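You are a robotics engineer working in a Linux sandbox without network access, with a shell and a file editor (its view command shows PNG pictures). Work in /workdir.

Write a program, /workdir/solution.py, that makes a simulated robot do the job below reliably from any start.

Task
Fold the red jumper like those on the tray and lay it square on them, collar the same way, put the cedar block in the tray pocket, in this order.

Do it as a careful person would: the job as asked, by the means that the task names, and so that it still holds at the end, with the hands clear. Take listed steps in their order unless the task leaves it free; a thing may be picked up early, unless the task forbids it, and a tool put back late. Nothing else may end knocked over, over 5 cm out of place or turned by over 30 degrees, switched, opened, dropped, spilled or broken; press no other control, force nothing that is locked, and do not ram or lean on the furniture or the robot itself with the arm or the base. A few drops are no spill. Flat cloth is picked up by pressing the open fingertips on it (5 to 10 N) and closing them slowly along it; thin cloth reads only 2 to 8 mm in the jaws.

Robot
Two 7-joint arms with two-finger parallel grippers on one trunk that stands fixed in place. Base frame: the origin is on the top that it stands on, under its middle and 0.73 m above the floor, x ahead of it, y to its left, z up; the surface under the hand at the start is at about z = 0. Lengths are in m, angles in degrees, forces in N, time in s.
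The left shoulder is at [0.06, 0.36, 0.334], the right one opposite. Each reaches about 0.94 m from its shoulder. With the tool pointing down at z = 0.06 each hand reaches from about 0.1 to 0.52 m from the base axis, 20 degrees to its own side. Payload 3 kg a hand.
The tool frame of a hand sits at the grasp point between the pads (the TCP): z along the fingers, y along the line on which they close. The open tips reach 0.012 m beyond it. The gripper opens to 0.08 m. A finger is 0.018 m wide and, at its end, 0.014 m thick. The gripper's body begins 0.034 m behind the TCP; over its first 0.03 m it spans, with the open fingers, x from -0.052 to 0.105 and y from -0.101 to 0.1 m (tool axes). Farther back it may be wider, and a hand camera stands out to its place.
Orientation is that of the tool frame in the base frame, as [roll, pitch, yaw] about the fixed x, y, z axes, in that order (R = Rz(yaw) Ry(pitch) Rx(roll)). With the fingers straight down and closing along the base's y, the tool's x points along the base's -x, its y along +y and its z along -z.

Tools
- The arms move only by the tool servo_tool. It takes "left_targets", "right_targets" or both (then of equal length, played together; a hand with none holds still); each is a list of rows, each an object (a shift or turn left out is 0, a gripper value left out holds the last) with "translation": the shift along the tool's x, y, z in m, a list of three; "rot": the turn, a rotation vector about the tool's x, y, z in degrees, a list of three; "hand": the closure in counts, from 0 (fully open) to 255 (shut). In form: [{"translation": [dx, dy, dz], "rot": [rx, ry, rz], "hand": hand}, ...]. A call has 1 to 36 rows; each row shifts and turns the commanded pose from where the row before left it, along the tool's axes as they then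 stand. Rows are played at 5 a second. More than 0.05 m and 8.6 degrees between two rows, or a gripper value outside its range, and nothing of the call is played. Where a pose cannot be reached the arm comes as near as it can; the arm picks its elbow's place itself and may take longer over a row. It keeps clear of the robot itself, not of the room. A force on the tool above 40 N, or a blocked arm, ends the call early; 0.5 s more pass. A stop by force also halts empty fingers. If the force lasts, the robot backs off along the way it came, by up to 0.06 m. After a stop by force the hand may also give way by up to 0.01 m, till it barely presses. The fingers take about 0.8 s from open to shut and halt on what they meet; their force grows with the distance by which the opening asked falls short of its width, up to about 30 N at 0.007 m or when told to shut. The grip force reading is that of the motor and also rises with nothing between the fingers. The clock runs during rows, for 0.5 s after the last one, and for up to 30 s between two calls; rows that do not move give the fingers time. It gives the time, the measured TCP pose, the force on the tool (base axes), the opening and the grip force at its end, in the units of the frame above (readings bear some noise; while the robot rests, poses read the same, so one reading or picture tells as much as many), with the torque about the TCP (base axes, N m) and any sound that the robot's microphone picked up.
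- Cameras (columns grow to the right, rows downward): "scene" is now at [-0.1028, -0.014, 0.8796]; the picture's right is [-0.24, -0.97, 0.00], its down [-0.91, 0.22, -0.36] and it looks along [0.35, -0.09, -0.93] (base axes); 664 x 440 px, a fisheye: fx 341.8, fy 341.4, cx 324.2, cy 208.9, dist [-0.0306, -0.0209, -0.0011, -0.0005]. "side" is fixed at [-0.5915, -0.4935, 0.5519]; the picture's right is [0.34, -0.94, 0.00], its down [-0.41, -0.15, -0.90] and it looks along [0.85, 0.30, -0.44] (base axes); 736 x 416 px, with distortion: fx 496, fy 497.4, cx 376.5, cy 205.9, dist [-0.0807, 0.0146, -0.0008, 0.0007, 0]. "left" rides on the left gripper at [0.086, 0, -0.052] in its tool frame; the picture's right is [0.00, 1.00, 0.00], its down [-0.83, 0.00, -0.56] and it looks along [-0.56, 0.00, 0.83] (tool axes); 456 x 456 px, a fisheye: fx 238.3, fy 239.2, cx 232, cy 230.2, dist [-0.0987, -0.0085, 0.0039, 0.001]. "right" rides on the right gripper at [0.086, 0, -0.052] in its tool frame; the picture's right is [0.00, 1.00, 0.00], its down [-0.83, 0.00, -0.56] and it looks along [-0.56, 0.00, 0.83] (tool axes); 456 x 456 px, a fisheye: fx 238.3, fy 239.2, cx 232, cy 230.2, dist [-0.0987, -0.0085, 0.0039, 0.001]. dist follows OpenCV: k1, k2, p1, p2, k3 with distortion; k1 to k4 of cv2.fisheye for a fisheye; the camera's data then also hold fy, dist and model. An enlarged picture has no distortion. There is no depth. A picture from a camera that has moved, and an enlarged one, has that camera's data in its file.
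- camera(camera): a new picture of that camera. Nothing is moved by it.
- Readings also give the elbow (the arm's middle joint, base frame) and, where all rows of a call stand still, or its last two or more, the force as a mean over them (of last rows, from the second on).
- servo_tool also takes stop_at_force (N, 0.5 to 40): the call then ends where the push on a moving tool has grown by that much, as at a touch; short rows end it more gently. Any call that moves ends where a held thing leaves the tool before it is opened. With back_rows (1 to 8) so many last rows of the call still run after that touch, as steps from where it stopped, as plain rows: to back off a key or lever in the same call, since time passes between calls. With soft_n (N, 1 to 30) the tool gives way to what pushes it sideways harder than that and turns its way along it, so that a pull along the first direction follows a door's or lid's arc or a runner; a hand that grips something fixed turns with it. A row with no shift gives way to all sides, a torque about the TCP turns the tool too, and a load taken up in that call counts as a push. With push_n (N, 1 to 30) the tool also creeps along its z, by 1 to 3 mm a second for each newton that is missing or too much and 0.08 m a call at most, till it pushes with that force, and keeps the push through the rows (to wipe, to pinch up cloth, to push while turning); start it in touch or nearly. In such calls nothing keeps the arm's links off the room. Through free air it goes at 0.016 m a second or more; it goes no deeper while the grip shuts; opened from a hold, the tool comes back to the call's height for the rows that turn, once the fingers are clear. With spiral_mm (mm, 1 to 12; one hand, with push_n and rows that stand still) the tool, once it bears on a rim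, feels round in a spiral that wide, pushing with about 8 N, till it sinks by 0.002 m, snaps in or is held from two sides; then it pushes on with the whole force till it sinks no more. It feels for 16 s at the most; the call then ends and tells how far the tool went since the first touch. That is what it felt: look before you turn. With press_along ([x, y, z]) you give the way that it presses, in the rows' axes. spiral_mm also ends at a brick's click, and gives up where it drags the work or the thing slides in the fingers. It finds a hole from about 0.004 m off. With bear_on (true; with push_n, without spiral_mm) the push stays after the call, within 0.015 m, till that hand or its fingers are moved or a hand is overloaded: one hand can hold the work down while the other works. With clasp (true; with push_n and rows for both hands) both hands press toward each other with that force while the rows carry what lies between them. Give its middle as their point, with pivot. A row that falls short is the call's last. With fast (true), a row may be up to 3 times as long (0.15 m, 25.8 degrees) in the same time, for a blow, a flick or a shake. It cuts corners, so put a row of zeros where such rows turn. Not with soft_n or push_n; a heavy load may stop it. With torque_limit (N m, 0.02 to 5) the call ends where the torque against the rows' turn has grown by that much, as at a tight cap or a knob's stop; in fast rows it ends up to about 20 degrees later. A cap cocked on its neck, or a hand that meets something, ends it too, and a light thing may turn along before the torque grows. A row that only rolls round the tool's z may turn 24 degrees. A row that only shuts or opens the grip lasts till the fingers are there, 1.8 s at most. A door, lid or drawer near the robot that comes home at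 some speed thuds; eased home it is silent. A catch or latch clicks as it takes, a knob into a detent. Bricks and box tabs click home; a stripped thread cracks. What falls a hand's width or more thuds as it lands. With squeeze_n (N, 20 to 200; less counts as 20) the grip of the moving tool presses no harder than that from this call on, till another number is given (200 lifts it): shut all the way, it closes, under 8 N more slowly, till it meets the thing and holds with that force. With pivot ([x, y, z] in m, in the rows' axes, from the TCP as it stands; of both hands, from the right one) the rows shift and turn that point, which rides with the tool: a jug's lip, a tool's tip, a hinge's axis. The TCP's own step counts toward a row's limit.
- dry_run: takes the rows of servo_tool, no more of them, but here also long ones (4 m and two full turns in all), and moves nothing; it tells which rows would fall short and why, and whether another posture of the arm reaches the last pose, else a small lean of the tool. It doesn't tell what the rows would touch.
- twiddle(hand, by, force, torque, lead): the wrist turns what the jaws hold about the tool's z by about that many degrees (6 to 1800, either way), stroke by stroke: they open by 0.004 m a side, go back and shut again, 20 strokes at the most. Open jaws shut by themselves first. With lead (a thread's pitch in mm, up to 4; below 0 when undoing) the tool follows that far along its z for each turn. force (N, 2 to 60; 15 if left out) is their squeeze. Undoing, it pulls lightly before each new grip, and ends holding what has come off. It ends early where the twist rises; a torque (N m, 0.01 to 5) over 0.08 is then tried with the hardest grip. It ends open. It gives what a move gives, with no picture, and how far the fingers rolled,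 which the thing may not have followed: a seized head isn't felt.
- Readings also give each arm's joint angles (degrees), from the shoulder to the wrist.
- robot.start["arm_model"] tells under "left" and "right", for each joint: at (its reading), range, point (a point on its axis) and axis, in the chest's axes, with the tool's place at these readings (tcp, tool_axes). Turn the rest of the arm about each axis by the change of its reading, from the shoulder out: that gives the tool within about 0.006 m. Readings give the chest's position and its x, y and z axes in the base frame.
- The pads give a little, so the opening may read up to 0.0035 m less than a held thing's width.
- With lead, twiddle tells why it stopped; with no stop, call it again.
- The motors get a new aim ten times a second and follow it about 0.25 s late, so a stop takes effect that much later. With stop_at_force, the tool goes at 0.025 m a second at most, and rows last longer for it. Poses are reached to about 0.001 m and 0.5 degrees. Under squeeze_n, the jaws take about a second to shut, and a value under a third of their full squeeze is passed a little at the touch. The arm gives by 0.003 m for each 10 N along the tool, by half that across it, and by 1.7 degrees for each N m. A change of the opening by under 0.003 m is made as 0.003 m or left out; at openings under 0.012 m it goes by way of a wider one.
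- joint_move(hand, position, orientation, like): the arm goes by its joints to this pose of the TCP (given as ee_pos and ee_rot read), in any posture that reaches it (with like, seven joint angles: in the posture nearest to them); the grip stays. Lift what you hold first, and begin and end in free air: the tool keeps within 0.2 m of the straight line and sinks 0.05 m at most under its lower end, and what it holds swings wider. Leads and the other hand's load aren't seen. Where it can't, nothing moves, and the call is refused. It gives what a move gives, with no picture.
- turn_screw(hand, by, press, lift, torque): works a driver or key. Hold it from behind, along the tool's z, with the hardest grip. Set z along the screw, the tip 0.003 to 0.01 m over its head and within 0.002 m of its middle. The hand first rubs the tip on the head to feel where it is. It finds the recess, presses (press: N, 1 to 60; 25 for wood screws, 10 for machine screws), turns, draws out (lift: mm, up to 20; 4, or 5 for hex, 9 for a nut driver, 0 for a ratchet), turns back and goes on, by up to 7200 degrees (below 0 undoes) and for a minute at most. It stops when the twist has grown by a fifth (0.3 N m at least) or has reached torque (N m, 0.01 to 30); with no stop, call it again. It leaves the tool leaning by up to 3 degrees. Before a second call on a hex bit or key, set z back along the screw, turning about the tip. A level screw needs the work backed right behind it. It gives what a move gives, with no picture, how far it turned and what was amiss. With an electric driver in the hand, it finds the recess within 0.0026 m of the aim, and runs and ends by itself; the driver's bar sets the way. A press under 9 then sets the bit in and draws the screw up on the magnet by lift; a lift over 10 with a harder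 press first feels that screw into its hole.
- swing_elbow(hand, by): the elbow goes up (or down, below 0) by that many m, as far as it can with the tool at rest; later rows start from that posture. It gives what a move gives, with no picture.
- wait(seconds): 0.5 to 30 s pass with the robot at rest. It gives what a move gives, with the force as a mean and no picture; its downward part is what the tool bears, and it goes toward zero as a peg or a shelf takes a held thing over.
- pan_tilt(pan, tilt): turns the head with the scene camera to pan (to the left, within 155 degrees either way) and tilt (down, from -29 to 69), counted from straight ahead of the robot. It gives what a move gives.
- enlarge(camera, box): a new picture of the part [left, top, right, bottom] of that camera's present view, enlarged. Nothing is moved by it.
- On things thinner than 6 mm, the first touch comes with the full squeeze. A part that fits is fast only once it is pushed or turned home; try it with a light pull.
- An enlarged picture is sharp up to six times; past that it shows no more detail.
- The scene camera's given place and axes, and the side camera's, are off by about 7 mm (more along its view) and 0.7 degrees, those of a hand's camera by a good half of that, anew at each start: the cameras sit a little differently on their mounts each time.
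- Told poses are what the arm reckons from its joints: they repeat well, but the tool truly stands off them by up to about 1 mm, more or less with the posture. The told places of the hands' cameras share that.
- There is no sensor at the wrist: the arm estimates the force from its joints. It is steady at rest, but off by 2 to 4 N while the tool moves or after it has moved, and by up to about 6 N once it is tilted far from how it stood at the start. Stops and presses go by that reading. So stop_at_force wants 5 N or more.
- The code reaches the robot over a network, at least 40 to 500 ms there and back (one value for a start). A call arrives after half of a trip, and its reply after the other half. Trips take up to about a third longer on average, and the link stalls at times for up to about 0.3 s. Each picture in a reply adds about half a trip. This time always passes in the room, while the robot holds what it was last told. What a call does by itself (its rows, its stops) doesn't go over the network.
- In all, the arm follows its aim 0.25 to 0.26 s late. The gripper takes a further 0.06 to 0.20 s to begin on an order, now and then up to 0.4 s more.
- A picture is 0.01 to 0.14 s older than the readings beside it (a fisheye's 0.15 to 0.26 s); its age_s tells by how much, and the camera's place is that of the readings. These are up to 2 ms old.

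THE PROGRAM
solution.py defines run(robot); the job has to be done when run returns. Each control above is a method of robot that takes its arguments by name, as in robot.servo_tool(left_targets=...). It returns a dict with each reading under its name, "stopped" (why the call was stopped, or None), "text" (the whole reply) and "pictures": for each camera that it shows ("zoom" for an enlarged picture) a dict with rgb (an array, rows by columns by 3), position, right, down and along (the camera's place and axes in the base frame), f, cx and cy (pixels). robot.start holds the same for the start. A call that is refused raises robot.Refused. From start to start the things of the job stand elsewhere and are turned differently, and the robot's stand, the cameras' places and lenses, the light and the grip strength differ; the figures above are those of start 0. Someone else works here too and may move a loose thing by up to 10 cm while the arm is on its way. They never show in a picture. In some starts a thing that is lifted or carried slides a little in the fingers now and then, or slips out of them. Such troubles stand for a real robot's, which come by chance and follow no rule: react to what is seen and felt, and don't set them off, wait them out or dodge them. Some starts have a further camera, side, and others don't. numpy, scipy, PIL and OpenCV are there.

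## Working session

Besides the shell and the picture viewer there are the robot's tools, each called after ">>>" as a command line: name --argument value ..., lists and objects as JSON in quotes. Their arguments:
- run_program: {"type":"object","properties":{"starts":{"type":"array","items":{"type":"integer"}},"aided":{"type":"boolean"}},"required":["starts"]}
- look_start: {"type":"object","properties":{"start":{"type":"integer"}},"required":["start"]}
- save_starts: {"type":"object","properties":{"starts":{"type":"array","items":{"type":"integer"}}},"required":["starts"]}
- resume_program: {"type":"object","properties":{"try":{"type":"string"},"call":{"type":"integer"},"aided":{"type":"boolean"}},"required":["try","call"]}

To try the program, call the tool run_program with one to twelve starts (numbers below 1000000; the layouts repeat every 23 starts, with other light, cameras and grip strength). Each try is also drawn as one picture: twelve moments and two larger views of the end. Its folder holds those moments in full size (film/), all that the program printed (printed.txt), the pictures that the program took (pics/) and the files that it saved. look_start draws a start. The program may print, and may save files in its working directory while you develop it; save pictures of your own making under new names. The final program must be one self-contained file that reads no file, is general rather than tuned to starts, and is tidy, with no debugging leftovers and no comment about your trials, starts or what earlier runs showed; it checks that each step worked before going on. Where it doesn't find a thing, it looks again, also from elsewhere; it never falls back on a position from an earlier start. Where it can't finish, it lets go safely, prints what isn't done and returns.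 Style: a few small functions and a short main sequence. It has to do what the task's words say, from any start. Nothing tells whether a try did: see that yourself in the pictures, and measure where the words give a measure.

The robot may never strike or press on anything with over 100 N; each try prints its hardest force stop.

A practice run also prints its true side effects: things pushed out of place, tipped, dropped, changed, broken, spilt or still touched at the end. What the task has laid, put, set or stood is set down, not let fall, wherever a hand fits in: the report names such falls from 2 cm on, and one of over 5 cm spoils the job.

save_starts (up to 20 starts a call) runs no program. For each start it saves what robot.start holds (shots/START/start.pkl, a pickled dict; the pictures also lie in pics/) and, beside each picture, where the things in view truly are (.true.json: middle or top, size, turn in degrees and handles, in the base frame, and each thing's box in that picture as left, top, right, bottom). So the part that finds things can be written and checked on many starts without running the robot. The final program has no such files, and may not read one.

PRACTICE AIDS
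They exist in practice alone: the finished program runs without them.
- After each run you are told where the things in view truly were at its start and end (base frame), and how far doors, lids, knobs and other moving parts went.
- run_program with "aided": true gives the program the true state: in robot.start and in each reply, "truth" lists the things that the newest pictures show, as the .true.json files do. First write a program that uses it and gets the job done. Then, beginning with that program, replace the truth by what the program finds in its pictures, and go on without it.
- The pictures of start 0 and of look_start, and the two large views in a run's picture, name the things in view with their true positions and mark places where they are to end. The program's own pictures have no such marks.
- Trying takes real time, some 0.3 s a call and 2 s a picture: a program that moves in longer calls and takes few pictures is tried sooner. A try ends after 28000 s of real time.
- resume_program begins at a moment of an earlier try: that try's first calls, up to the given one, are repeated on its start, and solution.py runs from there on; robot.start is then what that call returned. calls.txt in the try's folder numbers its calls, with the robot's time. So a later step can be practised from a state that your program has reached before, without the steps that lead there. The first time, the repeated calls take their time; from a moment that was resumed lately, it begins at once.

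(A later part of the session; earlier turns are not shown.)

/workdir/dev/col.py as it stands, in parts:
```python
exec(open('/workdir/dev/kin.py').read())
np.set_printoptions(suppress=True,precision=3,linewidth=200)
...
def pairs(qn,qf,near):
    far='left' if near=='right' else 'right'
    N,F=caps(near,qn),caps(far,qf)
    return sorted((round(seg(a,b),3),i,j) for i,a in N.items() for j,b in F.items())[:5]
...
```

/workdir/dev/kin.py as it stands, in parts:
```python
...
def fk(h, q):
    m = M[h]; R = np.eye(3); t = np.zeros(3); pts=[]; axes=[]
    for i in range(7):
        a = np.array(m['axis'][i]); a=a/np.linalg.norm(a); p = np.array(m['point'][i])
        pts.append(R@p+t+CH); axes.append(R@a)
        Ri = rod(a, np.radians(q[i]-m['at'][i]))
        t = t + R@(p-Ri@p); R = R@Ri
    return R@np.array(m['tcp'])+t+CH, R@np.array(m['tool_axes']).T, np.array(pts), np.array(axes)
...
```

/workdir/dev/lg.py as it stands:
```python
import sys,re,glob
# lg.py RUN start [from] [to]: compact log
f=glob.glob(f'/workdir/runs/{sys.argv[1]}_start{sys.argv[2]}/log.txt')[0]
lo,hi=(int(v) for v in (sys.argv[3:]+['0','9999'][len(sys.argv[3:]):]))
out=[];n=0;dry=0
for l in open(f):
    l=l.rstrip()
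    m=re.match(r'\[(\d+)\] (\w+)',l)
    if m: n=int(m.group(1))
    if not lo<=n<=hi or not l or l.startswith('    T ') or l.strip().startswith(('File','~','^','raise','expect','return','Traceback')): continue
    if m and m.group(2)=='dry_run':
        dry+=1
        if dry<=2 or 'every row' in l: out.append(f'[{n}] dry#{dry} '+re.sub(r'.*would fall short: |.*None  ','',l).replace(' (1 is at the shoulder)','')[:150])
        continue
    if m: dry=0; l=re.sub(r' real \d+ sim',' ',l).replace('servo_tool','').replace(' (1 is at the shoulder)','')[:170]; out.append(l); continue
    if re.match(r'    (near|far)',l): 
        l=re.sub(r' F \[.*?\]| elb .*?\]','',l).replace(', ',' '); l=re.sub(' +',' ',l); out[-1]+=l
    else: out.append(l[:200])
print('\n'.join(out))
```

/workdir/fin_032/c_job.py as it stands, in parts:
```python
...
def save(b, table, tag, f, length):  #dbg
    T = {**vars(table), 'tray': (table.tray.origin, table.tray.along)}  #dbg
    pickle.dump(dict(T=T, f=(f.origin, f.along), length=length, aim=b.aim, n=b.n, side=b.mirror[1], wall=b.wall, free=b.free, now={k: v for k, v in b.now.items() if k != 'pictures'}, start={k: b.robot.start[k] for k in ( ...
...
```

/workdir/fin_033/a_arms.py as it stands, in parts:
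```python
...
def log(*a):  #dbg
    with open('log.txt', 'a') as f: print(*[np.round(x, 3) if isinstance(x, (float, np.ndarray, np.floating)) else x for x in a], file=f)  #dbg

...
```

```bash
cd /workdir; for s in 146 140 153 157 150 158 167; do echo == $s; n=$(grep -n "^package" runs/033_start$s/log.txt | head -1 | cut -d: -f1); m=$(grep -B12 "^package" runs/033_start$s/log.txt | grep -o "^\[[0-9]*\]" | tail -1 | tr -d '[]'); python3 dev/lg.py 033 $s $((m+2)) $((m+14)) | grep -v "^ *T " | cut -c1-400 | tail -9; done
```

```text
== 146
[109]   262.1 near [0.327 0.255 0.022] [-88. -11. 5.] w 0.0638 q [9 13 8 166 -14 13 -56] far [0.331 0.127 0.02 ] [92. -7. 23.] w 0.0636 q [34 38 28 129 41 2 -78]
[110]   265.1 near [0.326 0.255 0.021] [-88. -11. 5.] w 0.0418 q [9 13 8 166 -15 13 -56] far [0.33 0.128 0.02 ] [92. -7. 23.] w 0.0418 q [33 38 28 128 41 3 -78]
[111]   266.8 stopped in row 2 (right hand): the held thing left the tool; the commanded pose is now the measured one near [0.326 0.255 0.02 ] [-88. -11. 5.] w 0.0218 q [9 14 9 165 -14 13 -57] far [0.331 0.128 0.021] [92. -7. 23.] w 0.0211 q [33 38 28 129 41 3 -78]
[112]   273.4 near [0.326 0.255 0.02 ] [-88. -11. 5.] w 0.0089 q [9 13 9 165 -14 13 -57] far [0.331 0.128 0.022] [92. -7. 23.] w 0.0101 q [33 38 29 129 41 3 -78]
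tips [ 0.067  0.142 -0.056  0.144] aside 0.006 half 0.065
[113]   278.3 near [0.282 0.252 0.269] [-88. -27. 8.] w 0.0082 q [-101 53 126 156 -24 90 -34] far [0.285 0.122 0.268] [ 92. -28. 27.] w 0.0096 q [19 1 36 131 50 53 -70]
[114] swing_elbow  280.0  ['left hand out of reach, approached as far as the arm can: row 1'] near [0.281 0.252 0.269] [-88. -27. 8.] w 0.0082 q [-130 36 154 157 -7 83 -54]
[116]   284.8 near [ 0.418 -0.058 0.209] [-92. -0. -10.] w 0.0079 q [-90 -10 139 130 23 37 -61] far [ 0.411 -0.191 0.211] [88. 0. 10.] w 0.0096 q [3 -18 22 158 26 38 -84]
[118]   290.9 near [ 0.266 -0.059 0.1 ] [-92. -25. -22.] w 0.0082 q [-84 -18 142 140 72 47 -95] far [ 0.26 -0.189 0.099] [ 88. -25. -3.] w 0.0096 q [86 -10 -54 167 5 40 -58]
== 140
[109]   262.6 near [0.372 0.34 0.018] [-91. -6. 3.] w 0.0642 q [10 16 -7 165 -9 6 -78] far [0.37 0.212 0.018] [89. -6. 23.] w 0.0637 q [50 44 14 111 36 11 -66]
[110]   264.9 near [0.371 0.34 0.018] [-91. -6. 3.] w 0.0432 q [9 16 -6 164 -9 6 -78] far [0.37 0.213 0.018] [89. -6. 23.] w 0.0426 q [49 44 14 110 36 12 -66]
[111]   266.6 stopped in row 1 (left hand): the held thing left the tool; the commanded pose is now the measured one near [0.372 0.338 0.02 ] [-91. -6. 3.] w 0.0198 q [9 15 -6 164 -9 7 -78] far [0.37 0.216 0.019] [89. -6. 23.] w 0.0195 q [49 44 14 110 36 12 -66]
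[112]   273.7 near [0.372 0.338 0.02 ] [-91. -6. 3.] w 0.0091 q [9 15 -5 164 -9 7 -79] far [0.369 0.216 0.02 ] [89. -6. 23.] w 0.0083 q [49 44 14 110 36 12 -66]
tips [ 0.065  0.135 -0.053  0.134] aside 0.006 half 0.063
[113]   279.1 near [0.324 0.337 0.268] [-91. -23. 0.] w 0.0086 q [-118 55 125 155 -31 89 -53] far [0.324 0.211 0.268] [ 89. -22. 20.] w 0.0075 q [45 16 15 111 32 52 -49]
[114] swing_elbow  281.0  ['left hand out of reach, approached as far as the arm can: row 1'] near [0.325 0.336 0.268] [-91. -23. 0.] w 0.0086 q [-159 33 163 157 -6 78 -80]
[116]   285.6 near [0.432 0.047 0.2 ] [-84. 1. -10.] w 0.0086 q [-93 1 132 144 12 31 -55] far [ 0.445 -0.078 0.201] [96. -1. 10.] w 0.0073 q [31 -2 3 144 16 34 -74]
[118]   291.0 near [0.285 0.027 0.099] [-84. -2. -12.] w 0.0086 q [-22 18 64 158 -45 8 -1] far [ 0.298 -0.099 0.1 ] [96. -3. 7.] w 0.0073 q [40 -1 11 165 31 14 -75]
== 153
[106]   224.8 near [0.376 0.331 0.028] [-92. -6. 3.] w 0.0638 q [10 13 -5 164 -7 9 -79] far [0.372 0.199 0.028] [88. -5. 23.] w 0.0635 q [46 42 16 114 36 11 -66]
[107]   227.3 near [0.376 0.332 0.019] [-92. -6. 3.] w 0.0638 q [11 15 -6 164 -8 7 -79] far [0.372 0.205 0.019] [88. -5. 23.] w 0.0635 q [47 44 16 112 35 11 -66]
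[108]   229.7 near [0.376 0.332 0.019] [-92. -6. 3.] w 0.0426 q [11 16 -6 164 -8 6 -79] far [0.371 0.206 0.019] [88. -5. 23.] w 0.0422 q [46 44 16 112 36 11 -66]
[109]   231.0 stopped in row 1 (left hand): the held thing left the tool; the commanded pose is now the measured one near [0.376 0.332 0.021] [-92. -6. 3.] w 0.0201 q [11 15 -6 164 -8 8 -79] far [0.371 0.207 0.021] [88. -5. 23.] w 0.0213 q [47 44 16 112 35 12 -66]
[110]   233.3 near [0.376 0.331 0.021] [-92. -6. 3.] w 0.0114 q [11 15 -6 164 -8 8 -78] far [0.37 0.207 0.022] [88. -5. 23.] w 0.0091 q [47 43 16 112 35 12 -66]
tips [ 0.067  0.138 -0.054  0.135] aside 0.006 half 0.064
[111]   236.4 near [0.327 0.332 0.268] [-92. -23. 0.] w 0.011 q [6 -32 -1 157 1 77 -87] far [0.327 0.202 0.268] [ 88. -22. 20.] w 0.0091 q [41 16 19 112 32 52 -49]
[113]   240.5 near [0.42 0.039 0.203] [-81. 2. -10.] w 0.0106 q [19 -2 22 145 15 31 -52] far [ 0.438 -0.087 0.203] [99. -2. 10.] w 0.0091 q [30 -4 4 145 17 35 -78]
[115]   243.8 near [0.273 0.01 0.1 ] [-81. -6. -12.] w 0.0106 q [26 7 34 157 36 12 -56] far [ 0.293 -0.116 0.1 ] [99. -9. 7.] w 0.0091 q [38 -2 9 165 34 22 -84]
== 157
[108]   242.2 near [0.386 0.341 0.028] [-90. -6. 3.] w 0.0643 q [10 14 -6 162 -6 10 -80] far [0.385 0.209 0.028] [90. -6. 23.] w 0.0643 q [45 44 16 110 32 13 -64]
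[109]   245.0 near [0.386 0.342 0.017] [-90. -6. 3.] w 0.0637 q [10 17 -6 162 -6 7 -80] far [0.386 0.214 0.02 ] [90. -6. 23.] w 0.0643 q [46 45 16 109 31 13 -64]
[110]   247.5 near [0.386 0.341 0.016] [-90. -6. 3.] w 0.0426 q [10 17 -6 162 -6 8 -80] far [0.385 0.215 0.02 ] [90. -6. 23.] w 0.0413 q [45 45 16 109 31 13 -64]
[111]   249.2 stopped in row 1 (right hand): the held thing left the tool; the commanded pose is now the measured one near [0.386 0.341 0.019] [-90. -6. 3.] w 0.0195 q [10 16 -6 162 -6 8 -80] far [0.384 0.216 0.022] [90. -6. 23.] w 0.0205 q [45 45 16 109 31 13 -64]
[112]   256.0 near [0.385 0.341 0.02 ] [-90. -6. 3.] w 0.009 q [9 16 -6 162 -6 8 -80] far [0.385 0.216 0.023] [90. -6. 23.] w 0.0096 q [45 45 16 109 31 13 -64]
tips [ 0.067  0.142 -0.055  0.141] aside 0.006 half 0.065
[113]   259.4 near [0.339 0.339 0.268] [-90. -20. 0.] w 0.0083 q [6 -31 -2 157 0 75 -86] far [0.338 0.21 0.268] [ 90. -20. 20.] w 0.0093 q [41 16 18 111 29 50 -50]
[115]   263.9 near [0.415 0.028 0.207] [-94. -1. -10.] w 0.0083 q [23 -2 19 142 15 34 -64] far [ 0.407 -0.101 0.209] [86. 1. 10.] w 0.0093 q [31 -10 5 152 16 33 -63]
[117]   267.7 near [0.264 0.032 0.1 ] [-94. -6. -22.] w 0.0083 q [34 4 29 157 83 13 -113] far [ 0.254 -0.094 0.1 ] [86. -4. -3.] w 0.0093 q [37 -4 18 166 8 22 -39]
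== 150
[128]   288.8 near [0.391 0.289 0.028] [-91. -6. 3.] w 0.0643 q [18 15 -5 160 -2 12 -76] far [0.389 0.158 0.028] [89. -6. 23.] w 0.0642 q [36 40 22 119 32 10 -69]
[129]   291.5 near [0.39 0.29 0.019] [-91. -6. 3.] w 0.0642 q [17 17 -5 160 -2 10 -76] far [0.389 0.162 0.02 ] [89. -6. 23.] w 0.0642 q [37 42 21 118 32 9 -69]
[130]   293.8 near [0.389 0.29 0.019] [-91. -6. 3.] w 0.0418 q [17 17 -4 160 -2 10 -76] far [0.388 0.164 0.019] [89. -6. 23.] w 0.0414 q [37 42 21 117 32 10 -69]
[131]   295.2 stopped in row 1 (left hand): the held thing left the tool; the commanded pose is now the measured one near [0.39 0.289 0.021] [-91. -6. 3.] w 0.0198 q [17 16 -4 160 -2 10 -77] far [0.389 0.165 0.022] [89. -6. 23.] w 0.0221 q [37 42 21 117 32 10 -68]
[132]   302.8 near [0.39 0.29 0.022] [-91. -6. 3.] w 0.0098 q [16 16 -3 160 -1 10 -77] far [0.388 0.166 0.023] [89. -6. 23.] w 0.0091 q [37 42 21 118 32 9 -68]
tips [ 0.067  0.138 -0.053  0.139] aside 0.007 half 0.064
[133]   306.2 near [0.344 0.287 0.267] [-91. -15. 3.] w 0.0088 q [13 -32 1 158 1 70 -78] far [0.342 0.159 0.268] [ 89. -15. 22.] w 0.0086 q [34 8 24 122 32 44 -55]
[135]   310.6 near [ 0.438 -0.019 0.205] [-96. -1. -10.] w 0.0088 q [27 6 16 133 11 36 -61] far [ 0.423 -0.147 0.206] [84. 1. 10.] w 0.0086 q [19 -12 10 154 19 33 -70]
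[137]   314.2 near [ 0.287 -0.008 0.1 ] [-96. -14. -22.] w 0.009 q [25 10 32 150 63 21 -100] far [ 0.274 -0.134 0.1 ] [ 84. -11. -3.] w 0.0086 q [26 -5 21 165 16 30 -53]
== 158
[122] swing_elbow  243.1  ['right hand out of reach, approached as far as the arm can: row 1'] near [0.368 0.457 0.04 ] [-88. -1. 2.] w 0.0545 q [2 11 -14 166 11 5 -112]
[123] swing_elbow  244.5  ['left hand out of reach, approached as far as the arm can: row 1'] far [0.372 0.326 0.049] [92. 2. 23.] w 0.0545 q [51 53 15 92 -8 15 -26]
[124]   245.5 near [0.368 0.457 0.028] [-88. -1. 2.] w 0.0545 q [-2 14 -10 166 13 1 -113] far [0.372 0.325 0.029] [92. 2. 23.] w 0.0545 q [52 56 15 90 -9 14 -26]
[125]   248.1 near [0.369 0.457 0.023] [-88. -1. 2.] w 0.0545 q [-5 16 -7 166 13 -1 -113] far [0.374 0.33 0.021] [92. 2. 23.] w 0.0545 q [52 57 15 88 -9 14 -26]
[126]   250.8 near [0.369 0.457 0.022] [-88. -1. 2.] w 0.0352 q [-5 16 -7 165 13 -1 -113] far [0.374 0.331 0.021] [92. 2. 23.] w 0.0352 q [52 58 15 88 -9 14 -26]
[127]   252.1 stopped in row 1 (left hand): the held thing left the tool; the commanded pose is now the measured one near [0.369 0.458 0.024] [-88. -1. 2.] w 0.0163 q [-6 16 -6 166 13 -1 -113] far [0.375 0.332 0.022] [92. 2. 23.] w 0.0163 q [52 57 14 88 -9 14 -26]
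[128]   254.3 near [0.37 0.458 0.023] [-88. -1. 2.] w 0.0076 q [-7 16 -6 166 13 -1 -114] far [0.375 0.332 0.023] [92. 2. 23.] w 0.008 q [52 57 14 88 -9 14 -26]
tips [ 0.067  0.132 -0.055  0.13 ] aside 0.006 half 0.065
[129]   257.6 near [0.412 0.457 0.268] [-88. -12. 0.] w 0.0076 q [11 -22 -25 148 -12 65 -93] far [0.416 0.327 0.268] [ 92. -13. 20.] w 0.008 q [37 44 31 74 0 56 -33]
== 167
[108]   263.6 near [0.374 0.347 0.028] [-91. -6. 3.] w 0.0641 q [11 13 -8 164 -9 9 -80] far [0.372 0.216 0.028] [89. -6. 23.] w 0.0638 q [48 43 15 110 35 12 -65]
[109]   266.4 near [0.373 0.348 0.018] [-91. -6. 3.] w 0.0641 q [10 16 -8 164 -9 6 -80] far [0.372 0.22 0.02 ] [89. -6. 23.] w 0.0636 q [49 45 15 109 34 12 -64]
[110]   269.1 near [0.373 0.348 0.018] [-91. -6. 3.] w 0.0431 q [10 16 -8 164 -8 7 -80] far [0.37 0.222 0.019] [89. -6. 23.] w 0.0412 q [48 45 15 109 34 12 -64]
[111]   270.8 stopped in row 2 (left hand): the held thing left the tool; the commanded pose is now the measured one near [0.374 0.348 0.02 ] [-91. -6. 3.] w 0.0193 q [10 15 -8 164 -9 8 -80] far [0.37 0.222 0.022] [89. -6. 23.] w 0.014 q [48 45 15 109 34 12 -64]
[112]   273.3 near [0.374 0.348 0.021] [-91. -6. 3.] w 0.012 q [10 15 -8 164 -9 8 -80] far [0.37 0.222 0.022] [89. -6. 23.] w 0.0101 q [48 45 16 109 34 12 -65]
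tips [ 0.067  0.144 -0.054  0.143] aside 0.007 half 0.065
[113]   276.8 near [0.325 0.346 0.267] [-91. -23. 0.] w 0.0109 q [5 -32 -3 157 0 77 -88] far [0.324 0.218 0.267] [ 89. -22. 20.] w 0.0095 q [44 17 17 109 31 52 -48]
[115]   282.0 near [0.456 0.027 0.211] [-94. -1. -10.] w 0.0109 q [22 3 17 136 13 36 -65] far [ 0.446 -0.102 0.211] [86. 1. 10.] w 0.0095 q [32 -5 1 147 15 34 -66]
[117]   286.0 near [0.303 0.033 0.1 ] [-94. -6. -12.] w 0.0109 q [27 6 28 156 38 15 -76] far [ 0.294 -0.097 0.1 ] [86. -4. 7.] w 0.0098 q [42 -1 9 165 32 15 -65]
```

```bash
cd /workdir; cat > tmp/c1.py <<'E'
__name__='x'
exec(open('/workdir/dev/col.py').read())
for lab,qn,qf,near in [('142 BAD',[-7,18,-1,165,21,-6,-116],[64,56,1,87,26,17,-52],'right'),('158 ok',[-7,16,-6,166,13,-1,-114],[52,57,14,88,-9,14,-26],'right'),
 ('178 BAD',[8,16,-4,161,-8,10,-78],[46,44,15,110,36,14,-68],'left'),('157 ok',[9,16,-6,162,-6,8,-80],[45,45,16,109,31,13,-64],'left'),('153 ok',[11,15,-6,164,-8,8,-78],[47,43,16,112,35,12,-66],'left'),('146 ok',[9,13,9,165,-14,13,-57],[33,38,29,129,41,3,-78],'left')]:
    print(lab,pairs(qn,qf,near))
    for h,q in ((near,qn),('left' if near=='right' else 'right',qf)):
        x,R,P,A=fk(h,q); m=np.array([1,1 if near=='left' else -1,1]); print('   tcp',x*m,'elbow',P[3]*m,'wrist',P[4]*m,'w7',(x-0.207*R[:,2])*m, 'A6', A[5]*m)
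E
python3 tmp/c1.py; grep -h -A1 "was blocked" runs/033_start142/log.txt runs/033_start178/log.txt | cut -c1-500; grep -n "blocked" -r runs/033_start178/calls.txt runs/033_start142/calls.txt | cut -c1-600; ls runs/033_start142 runs/033_start142/pics | tail -50
```

```text
142 BAD [(np.float64(0.142), 'w56', 'w7'), (np.float64(0.145), 'palm', 'palm'), (np.float64(0.146), 'cam', 'cam'), (np.float64(0.146), 'cam', 'palm'), (np.float64(0.146), 'palm', 'cam')]
   tcp [0.381 0.446 0.02 ] elbow [0.235 0.383 0.609] wrist [0.296 0.394 0.221] w7 [0.373 0.436 0.226] A6 [ 0.483 -0.875 -0.024]
   tcp [0.39  0.321 0.02 ] elbow [ 0.194 -0.082  0.442] wrist [0.318 0.187 0.185] w7 [0.384 0.24  0.21 ] A6 [ 0.658 -0.701 -0.277]
158 ok [(np.float64(0.151), 'cam', 'palm'), (np.float64(0.151), 'palm', 'palm'), (np.float64(0.151), 'w56', 'w7'), (np.float64(0.152), 'cam', 'cam'), (np.float64(0.152), 'palm', 'cam')]
   tcp [0.364 0.459 0.021] elbow [0.224 0.389 0.615] wrist [0.289 0.415 0.229] w7 [0.368 0.453 0.228] A6 [ 0.434 -0.9   -0.036]
   tcp [0.382 0.33  0.026] elbow [ 0.234 -0.105  0.439] wrist [0.335 0.174 0.181] w7 [0.37  0.247 0.215] A6 [ 0.915 -0.387 -0.111]
178 BAD [(np.float64(0.15), 'palm', 'palm'), (np.float64(0.151), 'cam', 'cam'), (np.float64(0.151), 'cam', 'palm'), (np.float64(0.151), 'palm', 'cam'), (np.float64(0.155), 'w7', 'palm')]
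   tcp [0.39  0.335 0.02 ] elbow [0.225 0.343 0.615] wrist [0.328 0.342 0.236] w7 [0.414 0.324 0.225] A6 [0.21  0.977 0.026]
   tcp [0.385 0.204 0.02 ] elbow [ 0.237 -0.146  0.506] wrist [0.326 0.092 0.206] w7 [0.408 0.123 0.209] A6 [-0.341  0.847  0.408]
157 ok [(np.float64(0.153), 'palm', 'palm'), (np.float64(0.154), 'cam', 'cam'), (np.float64(0.154), 'cam', 'palm'), (np.float64(0.154), 'palm', 'cam'), (np.float64(0.158), 'w7', 'cam')]
   tcp [0.388 0.344 0.02 ] elbow [0.225 0.343 0.615] wrist [0.322 0.348 0.235] w7 [0.409 0.334 0.225] A6 [0.16  0.987 0.032]
   tcp [0.389 0.212 0.021] elbow [ 0.242 -0.146  0.501] wrist [0.329 0.094 0.203] w7 [0.409 0.13  0.21 ] A6 [-0.409  0.821  0.397]
153 ok [(np.float64(0.14), 'palm', 'palm'), (np.float64(0.143), 'cam', 'cam'), (np.float64(0.143), 'cam', 'palm'), (np.float64(0.143), 'palm', 'cam'), (np.float64(0.146), 'w7', 'cam')]
   tcp [0.371 0.332 0.02 ] elbow [0.22  0.338 0.618] wrist [0.31  0.34  0.236] w7 [0.395 0.32  0.225] A6 [0.228 0.973 0.029]
   tcp [0.364 0.209 0.024] elbow [ 0.23  -0.144  0.511] wrist [0.306 0.094 0.208] w7 [0.387 0.128 0.213] A6 [-0.381  0.832  0.402]
146 ok [(np.float64(0.141), 'palm', 'palm'), (np.float64(0.143), 'cam', 'palm'), (np.float64(0.144), 'cam', 'cam'), (np.float64(0.144), 'palm', 'cam'), (np.float64(0.149), 'w7', 'palm')]
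   tcp [0.334 0.251 0.024] elbow [0.207 0.324 0.624] wrist [0.295 0.281 0.243] w7 [0.368 0.235 0.227] A6 [ 0.526  0.85  -0.025]
   tcp [0.325 0.126 0.018] elbow [ 0.249 -0.189  0.539] wrist [0.267 0.025 0.21 ] w7 [0.353 0.046 0.207] A6 [-0.208  0.89   0.405]
[129] servo_tool real 22 sim 273.0 stopped in row 2 (left hand): the arm was blocked (arm near the other arm); the commanded pose is now the meas ['the left wrist leant on something, up to 18 N']
    near [0.387 0.449 0.029] [-87. -12.   0.] F [0.0, 0.9, 0.7] w 0.0073 q [0, 16, -7, 164, 25, -1, -119] elb [0.23 0.37 0.62] 
--
<run_path>.Trouble: stopped in row 2 (left hand): the arm was blocked (arm near the other arm); the commanded pose is now the measured one

--
[135] servo_tool real 10 sim 323.4 stopped in row 1 (left hand): the arm was blocked (arm near the other arm); the commanded pose is now the meas 
    near [0.391 0.331 0.022] [-91. -18.   0.] F [-1.3, -3.2, 1.0] w 0.0094 q [8, 16, -4, 161, -8, 10, -78] elb [0.22 0.34 0.62] 
--
<run_path>.Trouble: stopped in row 1 (left hand): the arm was blocked (arm near the other arm); the commanded pose is now the measured one

021_right.json
021_right.png
038_scene.json
038_scene.png
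041_right.json
041_right.png
044_right.json
044_right.png
047_right.json
047_right.png
056_zoom.json
056_zoom.png
062_left.json
062_left.png
073_zoom.json
073_zoom.png
081_left.json
081_left.png
082_zoom.json
082_zoom.png
096_zoom.json
096_zoom.png
106_right.json
106_right.png
110_right.json
110_right.png
120_zoom.json
120_zoom.png
127_right.json
127_right.png
136_zoom.json
136_zoom.png
143_left.json
143_left.png
148_right.json
148_right.png
178_left.json
178_left.png
182_left.json
182_left.png
191_left.json
191_left.png
195_left.json
195_left.png
209_left.json
209_left.png
213_left.json
213_left.png
226_left.json
226_left.png
```

```bash
cd /workdir; ls runs/033_start178/film runs/033_start142/film runs/033_start158/film; grep -n "^1[23][0-9]\b" runs/033_start178/calls.txt | cut -c1-200 | tail -12;  grep -h "leant" runs/033_start142/log.txt | cut -c1-400
```

```text
runs/033_start142/film:
00_0s.png
01_23s.png
02_43s.png
03_65s.png
04_85s.png
05_116s.png
06_139s.png
07_175s.png
08_209s.png
09_260s.png
10_307s.png
11_375s.png

runs/033_start158/film:
00_0s.png
01_18s.png
02_51s.png
03_68s.png
04_88s.png
05_115s.png
06_136s.png
07_168s.png
08_203s.png
09_242s.png
10_307s.png
11_341s.png

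runs/033_start178/film:
00_0s.png
01_24s.png
02_47s.png
03_69s.png
04_96s.png
05_120s.png
06_159s.png
07_202s.png
08_255s.png
09_339s.png
10_423s.png
11_526s.png
128:128 306.1 s joint_move
129:129 309.2 s joint_move
130:130 311.4 s servo_tool
131:131 314.8 s servo_tool
132:132 317.8 s servo_tool
133:133 319.6 s servo_tool
134:134 322.4 s servo_tool
135:135 323.4 s servo_tool
136:136 324.9 s servo_tool
137:137 327.9 s servo_tool
138:138 331.0 s servo_tool
139:139 333.4 s servo_tool
[129] servo_tool real 22 sim 273.0 stopped in row 2 (left hand): the arm was blocked (arm near the other arm); the commanded pose is now the meas ['the left wrist leant on something, up to 18 N']
[130] servo_tool real 24 sim 274.3  ['the left wrist leant on something, up to 10 N']
[131] servo_tool real 16 sim 275.2  ['left hand out of reach, approached as far as the arm can: row 1 (row 1: the arm would meet the other arm; short by 0.024 m and 0.0 degrees)', 'the left wrist leant on something, up to 10 N']
[132] swing_elbow real 15 sim 276.2  ['left hand out of reach, approached as far as the arm can: row 1', 'the left wrist leant on something, up to 8 N']
[133] servo_tool real 15 sim 277.1  ['left hand out of reach, approached as far as the arm can: row 1 (row 1: the arm would meet the other arm; short by 0.025 m and 0.0 degrees)', 'the left wrist leant on something, up to 8 N']
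[134] swing_elbow real 15 sim 278.1  ['left hand out of reach, approached as far as the arm can: row 1', 'the left wrist leant on something, up to 8 N']
[135] servo_tool real 14 sim 279.0  ['left hand out of reach, approached as far as the arm can: row 1 (row 1: the arm would meet the other arm; short by 0.025 m and 0.0 degrees)', 'the left wrist leant on something, up to 8 N']
[136] servo_tool real 43 sim 281.2  ['right hand out of reach, approached as far as the arm can: row 7 (row 7: the arm would meet the other arm; short by 0.011 m and 1.0 degrees)', 'the right forearm leant on something, up to 9 N']
```

```bash
cd /workdir; python3 -c "
from PIL import Image
a=Image.open('runs/033_start158/film/09_242s.png'); print(a.size); b=Image.open('runs/033_start142/film/09_260s.png')
w,h=a.size; m=Image.new('RGB',(2*w,h)); m.paste(a,(0,0)); m.paste(b,(w,0)); m.save('tmp/m.png')"; python3 dev/lg.py 033 158 118 124 | cut -c1-500
```

```text
(640, 400)
[118] joint_move  234.4 near [0.369 0.457 0.117] [-88. -7. 0.] w 0.0306 q [19 -10 -40 166 -18 29 -92]
[119]   238.0 far [0.372 0.326 0.119] [92. 2. 23.] w 0.0304 q [81 45 -18 92 43 27 -57]
[120] joint_move  240.5 far [0.373 0.324 0.118] [92. 2. 23.] w 0.0304 q [37 49 32 93 -31 24 -11]
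[121]   242.2  ['left hand out of reach, approached as far as the arm can: row 3 (row 3: the arm would meet the other arm; short by 0.01 m and 0.0 degrees)'] near [0.368 0.457 0.04 ] [-88. -1. 2.] w 0.0545 q [1 11 -14 166 11 5 -112] far [0.373 0.326 0.049] [92. 2. 23.] w 0.0545 q [40 57 27 90 -33 19 -10]
STUCK 2 4
[122] swing_elbow  243.1  ['right hand out of reach, approached as far as the arm can: row 1'] near [0.368 0.457 0.04 ] [-88. -1. 2.] w 0.0545 q [2 11 -14 166 11 5 -112]
[123] swing_elbow  244.5  ['left hand out of reach, approached as far as the arm can: row 1'] far [0.372 0.326 0.049] [92. 2. 23.] w 0.0545 q [51 53 15 92 -8 15 -26]
[124]   245.5 near [0.368 0.457 0.028] [-88. -1. 2.] w 0.0545 q [-2 14 -10 166 13 1 -113] far [0.372 0.325 0.029] [92. 2. 23.] w 0.0545 q [52 56 15 90 -9 14 -26]
```

View /workdir/tmp/m.png

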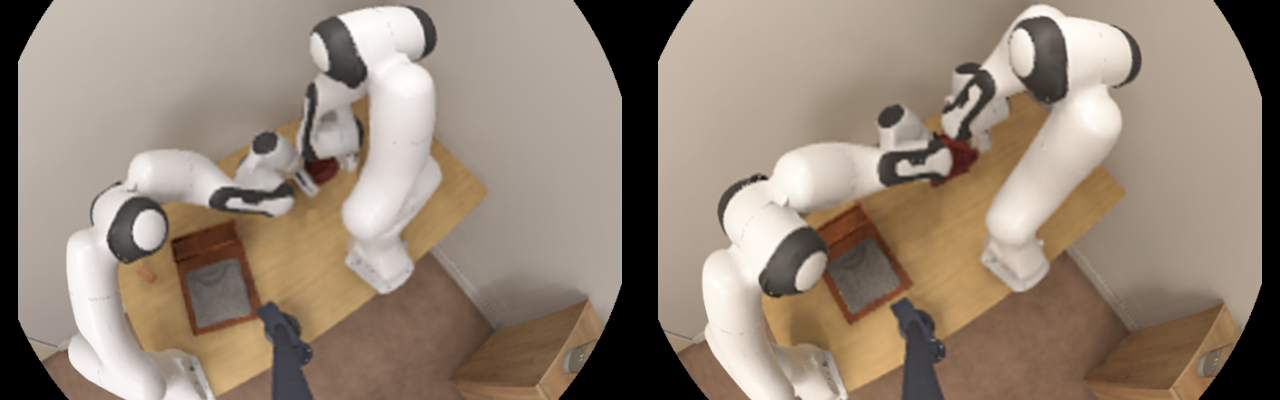

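```bash
cd /workdir; cat > dev/col2.py <<'E'
exec(open('/workdir/dev/kin.py').read())
np.set_printoptions(suppress=True,precision=3,linewidth=200)
T9=np.linspace(0,1,9)[:,None]
def body(h,q):
    x,R,P,A=fk(h,q); z=R[:,2]; s=1 if h=='right' else -1; a=s*A[5]; W=P[4]; f=A[4]*np.sign(A[4]@(W-P[3]))
    w7=x-0.207*z
    parts={'upper':(P[1],P[3],0.065),'fore':(W-0.33*f,W-0.2*f,0.06),'bar':(W-0.2*f+0.05*a,W+0.085*a,0.035),'hub':(W,W+0.08*a,0.048),'l6':(W,w7,0.046),'l7':(w7-0.04*z,w7+0.1*z,0.046),
      'palm':(x-0.065*z-0.075*R[:,1],x-0.065*z+0.075*R[:,1],0.034),'cam':(x-0.06*z,x-0.06*z+0.086*R[:,0],0.025)}
    names=np.repeat(list(parts),9); pts=np.vstack([p+T9*(e-p) for p,e,r in parts.values()]); rad=np.repeat([r for *_,r in parts.values()],9)
    return names,pts,rad
def gap(N,F):
    d=np.linalg.norm(N[1][:,None]-F[1][None],axis=2)-N[2][:,None]-F[2][None]
    i,j=np.unravel_index(d.argmin(),d.shape); return d.min(),N[0][i],F[0][j]
def clearance(qn,qf,near):
    return gap(body(near,qn),body('left' if near=='right' else 'right',qf))
E
cat > tmp/c2.py <<'E'
exec(open('/workdir/dev/col2.py').read())
import glob,re
FB=(2,3,6,8,12,15,17,19)
out=[]
for d in sorted(glob.glob('/workdir/runs/0[23][0-9]_start*')):
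    r=int(d.split('/')[-1][:3])
    if r<26: continue
    s=int(d.split('start')[-1].split('_')[0]); near='left' if s%23 in FB else 'right'
    try: L=open(d+'/log.txt').read().split('\n')
    except: continue
    q={}; head=''; 
    def flush():
        if len(q)==2 and head:
            g=clearance(q['near'],q['far'],near); ev='MEET' if 'meet the other' in head else 'BLOCK' if 'near the other' in head else 'LEANT' if 'leant' in head else ''
            out.append((g[0],r,s,'AB'[near=='left'],head.split(']')[0],g[1],g[2],ev,q['near'],q['far']))
    for l in L:
        if l.startswith('['): flush(); head=l
        m=re.match(r'\s+(near|far) .* q (\[.*?\])',l)
        if m: q[m.group(1)]=eval(m.group(2))
    flush()
out.sort(key=lambda x:x[0])
seen={}
for o in out:
    if o[0]<0.02 or o[7]:
        k=(o[1],o[2],o[7])
        seen[k]=seen.get(k,0)+1
        if seen[k]<=1: print(f'{o[0]:.3f}',*o[1:])
E
python3 tmp/c2.py
```

```text
-0.008 26 18 A [33 cam palm MEET [22, 82, 80, 60, -50, 75, 111] [2, -33, -9, 160, -6, 64, -52]
-0.003 33 142 A [129 hub l7 BLOCK [0, 16, -7, 164, 25, -1, -119] [63, 56, 2, 86, 26, 20, -53]
-0.003 33 142 A [130 hub l7 LEANT [0, 16, -7, 164, 25, -1, -119] [63, 56, 2, 86, 26, 20, -52]
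-0.003 33 142 A [131 hub l7 MEET [0, 16, -7, 164, 25, -1, -119] [63, 56, 2, 86, 26, 20, -52]
-0.003 33 142 A [126 hub l7  [-7, 18, -1, 165, 21, -6, -116] [64, 56, 1, 86, 26, 17, -52]
-0.003 28 24 A [187 hub palm MEET [26, -31, -40, 165, -29, 43, -113] [57, 37, 6, 71, 2, 63, -30]
-0.003 28 24 A [188 hub palm  [26, -31, -40, 165, -29, 43, -113] [57, 37, 6, 71, 2, 63, -30]
-0.003 32 82 A [122 hub l7  [-14, 19, 6, 163, 20, -4, -116] [64, 56, -1, 85, 23, 21, -49]
-0.001 33 158 A [125 hub l7  [-5, 16, -7, 166, 13, -1, -113] [52, 57, 15, 88, -9, 14, -26]
-0.001 29 129 A [117 hub l7  [-55, -21, 42, 144, 14, 66, -114] [54, 41, 5, 71, 20, 61, -42]
-0.000 29 87 A [109 hub l7 MEET [-54, -9, 44, 167, 20, 22, -119] [80, 45, -18, 92, 37, 30, -51]
-0.000 29 87 A [110 hub l7  [-54, -9, 44, 167, 20, 22, -119] [80, 45, -18, 92, 37, 30, -51]
0.001 27 0 A [116 hub l7  [2, 6, -13, 160, 40, 18, -140] [63, 51, 0, 84, 2, 34, -29]
0.001 27 0 A [117 hub l7 MEET [2, 6, -13, 160, 40, 18, -140] [63, 51, 0, 84, 2, 34, -29]
0.001 33 178 B [132 hub hub  [9, 16, -4, 161, -8, 10, -78] [47, 44, 14, 109, 36, 14, -68]
0.001 33 178 B [133 hub hub LEANT [9, 16, -4, 161, -8, 10, -78] [47, 44, 14, 109, 36, 14, -68]
0.001 29 129 A [109 hub l7 MEET [-54, -10, 44, 166, 20, 22, -119] [81, 44, -19, 93, 38, 30, -52]
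0.001 32 23 A [131 hub l7  [-50, -10, 42, 167, 19, 24, -114] [71, 43, -8, 94, 27, 27, -50]
0.002 29 76 A [118 hub l7  [-51, -7, 41, 166, 18, 17, -115] [54, 45, 10, 90, 2, 26, -34]
0.002 26 8 B [28 l7 palm MEET [61, 54, 9, 62, -8, 65, 28] [-6, -33, -14, 157, -8, 68, -50]
0.003 32 20 A [115 hub l7 MEET [-55, -8, 47, 166, 21, 18, -116] [78, 45, -18, 91, 38, 31, -55]
0.003 32 20 A [116 hub l7  [-55, -8, 47, 166, 21, 18, -116] [78, 45, -18, 91, 38, 31, -55]
0.003 32 73 A [123 hub l7 MEET [-4, 5, -8, 165, 12, 7, -112] [55, 48, 9, 89, 2, 25, -34]
0.003 32 73 A [124 hub l7  [-4, 5, -8, 165, 12, 7, -112] [55, 48, 9, 89, 2, 25, -34]
0.003 26 8 B [29 l7 palm  [61, 54, 9, 62, -8, 65, 28] [-6, -33, -14, 157, -8, 69, -50]
0.003 33 140 B [112 hub hub  [9, 15, -5, 164, -9, 7, -79] [49, 44, 14, 110, 36, 12, -66]
0.004 29 24 A [137 hub l7  [-18, 19, 3, 161, 3, -2, -111] [57, 59, 8, 81, 2, 20, -29]
0.005 28 16 A [126 hub l7 MEET [102, 26, -120, 144, 24, 66, -126] [63, 50, -9, 61, 28, 66, -44]
0.005 28 16 A [127 hub l7  [102, 26, -120, 144, 24, 66, -126] [63, 50, -9, 61, 28, 66, -44]
0.006 33 150 B [131 hub hub  [17, 16, -4, 160, -2, 10, -77] [37, 42, 21, 117, 32, 10, -68]
0.006 26 15 B [39 l7 palm MEET [49, 42, 18, 84, -15, 56, 44] [12, -34, -16, 160, -10, 62, -49]
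0.006 26 15 B [40 l7 palm  [49, 42, 18, 84, -15, 56, 44] [12, -34, -16, 160, -10, 62, -49]
0.006 32 33 A [132 hub l7 MEET [61, -14, -77, 154, -21, 45, -88] [36, 52, 37, 73, -19, 56, -21]
0.007 33 167 B [139 l7 hub MEET [19, -1, 41, 111, -3, 86, -11] [-23, -34, 39, 160, 27, 51, -77]
0.007 33 167 B [140 l7 hub  [19, -1, 41, 111, -3, 86, -11] [-23, -34, 39, 160, 27, 51, -77]
0.007 33 153 B [110 hub hub  [11, 15, -6, 164, -8, 8, -78] [47, 43, 16, 112, 35, 12, -66]
0.008 33 157 B [109 hub hub  [10, 17, -6, 162, -6, 7, -80] [46, 45, 16, 109, 31, 13, -64]
0.008 27 18 A [146 hub l7  [-51, -8, 38, 165, 41, 26, -141] [-84, -53, 141, 87, 41, 42, -47]
0.008 32 81 B [119 hub hub  [31, 11, 24, 148, 39, 21, -78] [36, -4, 8, 166, 26, 23, -65]
0.009 28 2 B [100 hub hub  [14, 15, -12, 164, -15, 10, -74] [55, 44, 6, 104, 16, 29, -45]
0.009 26 2 B [41 l7 palm MEET [47, 40, 20, 88, -16, 54, 43] [17, -34, -21, 160, -13, 61, -48]
0.009 26 2 B [42 l7 palm  [47, 40, 20, 88, -16, 54, 43] [17, -34, -21, 160, -13, 61, -48]
0.009 27 18 A [151 hub l7 MEET [-40, 5, 26, 161, 31, 16, -134] [-88, -60, 143, 82, 47, 41, -51]
0.009 32 39 A [131 hub hub  [37, -23, 5, 167, 27, 85, -76] [45, -5, 22, 151, 75, 60, -68]
0.010 29 101 A [122 hub l7  [-18, 18, 2, 161, 3, -2, -108] [56, 59, 9, 80, 2, 22, -34]
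0.010 33 146 B [118 hub hub  [-84, -18, 142, 140, 72, 47, -95] [86, -10, -54, 167, 5, 40, -58]
0.010 26 13 A [30 l7 l7 MEET [23, 44, 46, 94, -32, 61, 42] [9, -32, -5, 162, -3, 54, -55]
0.010 26 13 A [31 l7 l7  [23, 44, 46, 94, -32, 61, 42] [9, -32, -5, 162, -3, 54, -55]
0.011 29 54 B [106 hub hub  [-19, -41, 39, 156, 22, 93, -90] [-26, 12, 85, 131, 39, 50, -59]
0.011 33 158 A [121 hub l7 MEET [1, 11, -14, 166, 11, 5, -112] [40, 57, 27, 90, -33, 19, -10]
0.011 26 0 A [59 hub hub MEET [29, 55, 44, 73, -20, 85, 41] [8, -32, -6, 162, -4, 55, -53]
0.011 26 0 A [60 hub hub  [29, 55, 44, 73, -20, 85, 41] [8, -32, -6, 162, -4, 55, -53]
0.011 26 18 A [31 cam palm  [36, 61, 40, 65, -5, 60, 94] [2, -33, -9, 160, -6, 64, -52]
0.012 28 84 B [117 hub hub  [-30, -12, 41, 166, 24, 32, -103] [54, 28, 5, 114, 16, 35, -44]
0.013 28 49 B [98 hub hub  [3, 15, 0, 164, -4, 10, -83] [54, 43, 7, 107, 15, 27, -45]
0.013 29 0 A [132 hub l7  [-16, 19, 3, 161, 5, -2, -107] [54, 59, 10, 81, 1, 21, -35]
0.013 28 0 A [132 hub hub  [-13, 22, -3, 159, -4, -9, -95] [61, 61, 1, 78, 26, 17, -58]
0.013 33 178 B [135 hub hub BLOCK [8, 16, -4, 161, -8, 10, -78] [46, 44, 14, 110, 36, 14, -68]
0.013 27 2 B [89 hub hub  [-37, -11, 41, 166, 20, 32, -106] [56, 33, 4, 106, 16, 37, -43]
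0.013 28 79 A [115 hub hub  [31, -40, -52, 162, -39, 52, -76] [81, 46, -25, 71, 19, 68, -36]
0.014 32 42 B [148 hub hub  [-11, 9, 68, 158, 47, 13, -85] [12, -5, 43, 165, 30, 24, -58]
0.014 32 29 B [115 hub hub  [-37, -14, 45, 167, 18, 37, -101] [54, 30, 8, 115, 30, 24, -54]
0.015 29 2 B [108 hub l6  [-40, -41, 39, 156, 20, 87, -111] [4, 35, 64, 109, 2, 52, -28]
0.015 28 51 A [127 hub hub  [14, -19, 42, 163, 54, 78, -72] [54, -11, 3, 162, 58, 65, -78]
0.016 28 41 A [139 hub hub  [30, -41, -52, 162, -40, 53, -77] [81, 46, -25, 70, 19, 68, -34]
0.016 29 109 B [104 hub hub  [-37, -13, 45, 166, 18, 34, -99] [49, 31, 13, 114, 25, 25, -54]
0.017 28 60 A [118 hub hub  [-15, 21, 1, 158, 1, -8, -104] [66, 61, -5, 79, 28, 16, -52]
0.018 32 61 B [111 hub l7  [-36, -44, 44, 156, 21, 83, -106] [-8, 32, 72, 120, 2, 39, -31]
0.019 32 100 B [117 hub hub  [-20, -16, 47, 167, 19, 47, -82] [8, 29, 52, 135, 23, 17, -58]
0.042 27 2 B [101 hub l7 LEANT [-27, -56, 100, 157, 110, 49, -100] [23, -1, 21, 166, -23, 11, -30]
0.044 32 100 B [130 hub hub MEET [-98, -9, 154, 140, 45, 28, -75] [63, -19, -36, 167, -11, 36, -50]
0.055 33 164 B [85 upper palm MEET [-43, -16, 0, 151, 0, 45, -44] [52, 31, 20, 99, 25, 66, -26]
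0.080 28 79 A [110 l7 l7 MEET [77, -35, -112, 159, -86, 31, -46] [78, 49, -15, 93, 33, 20, -50]
0.081 28 41 A [134 l7 palm MEET [74, -37, -111, 159, -86, 33, -49] [79, 49, -16, 92, 32, 21, -47]
```

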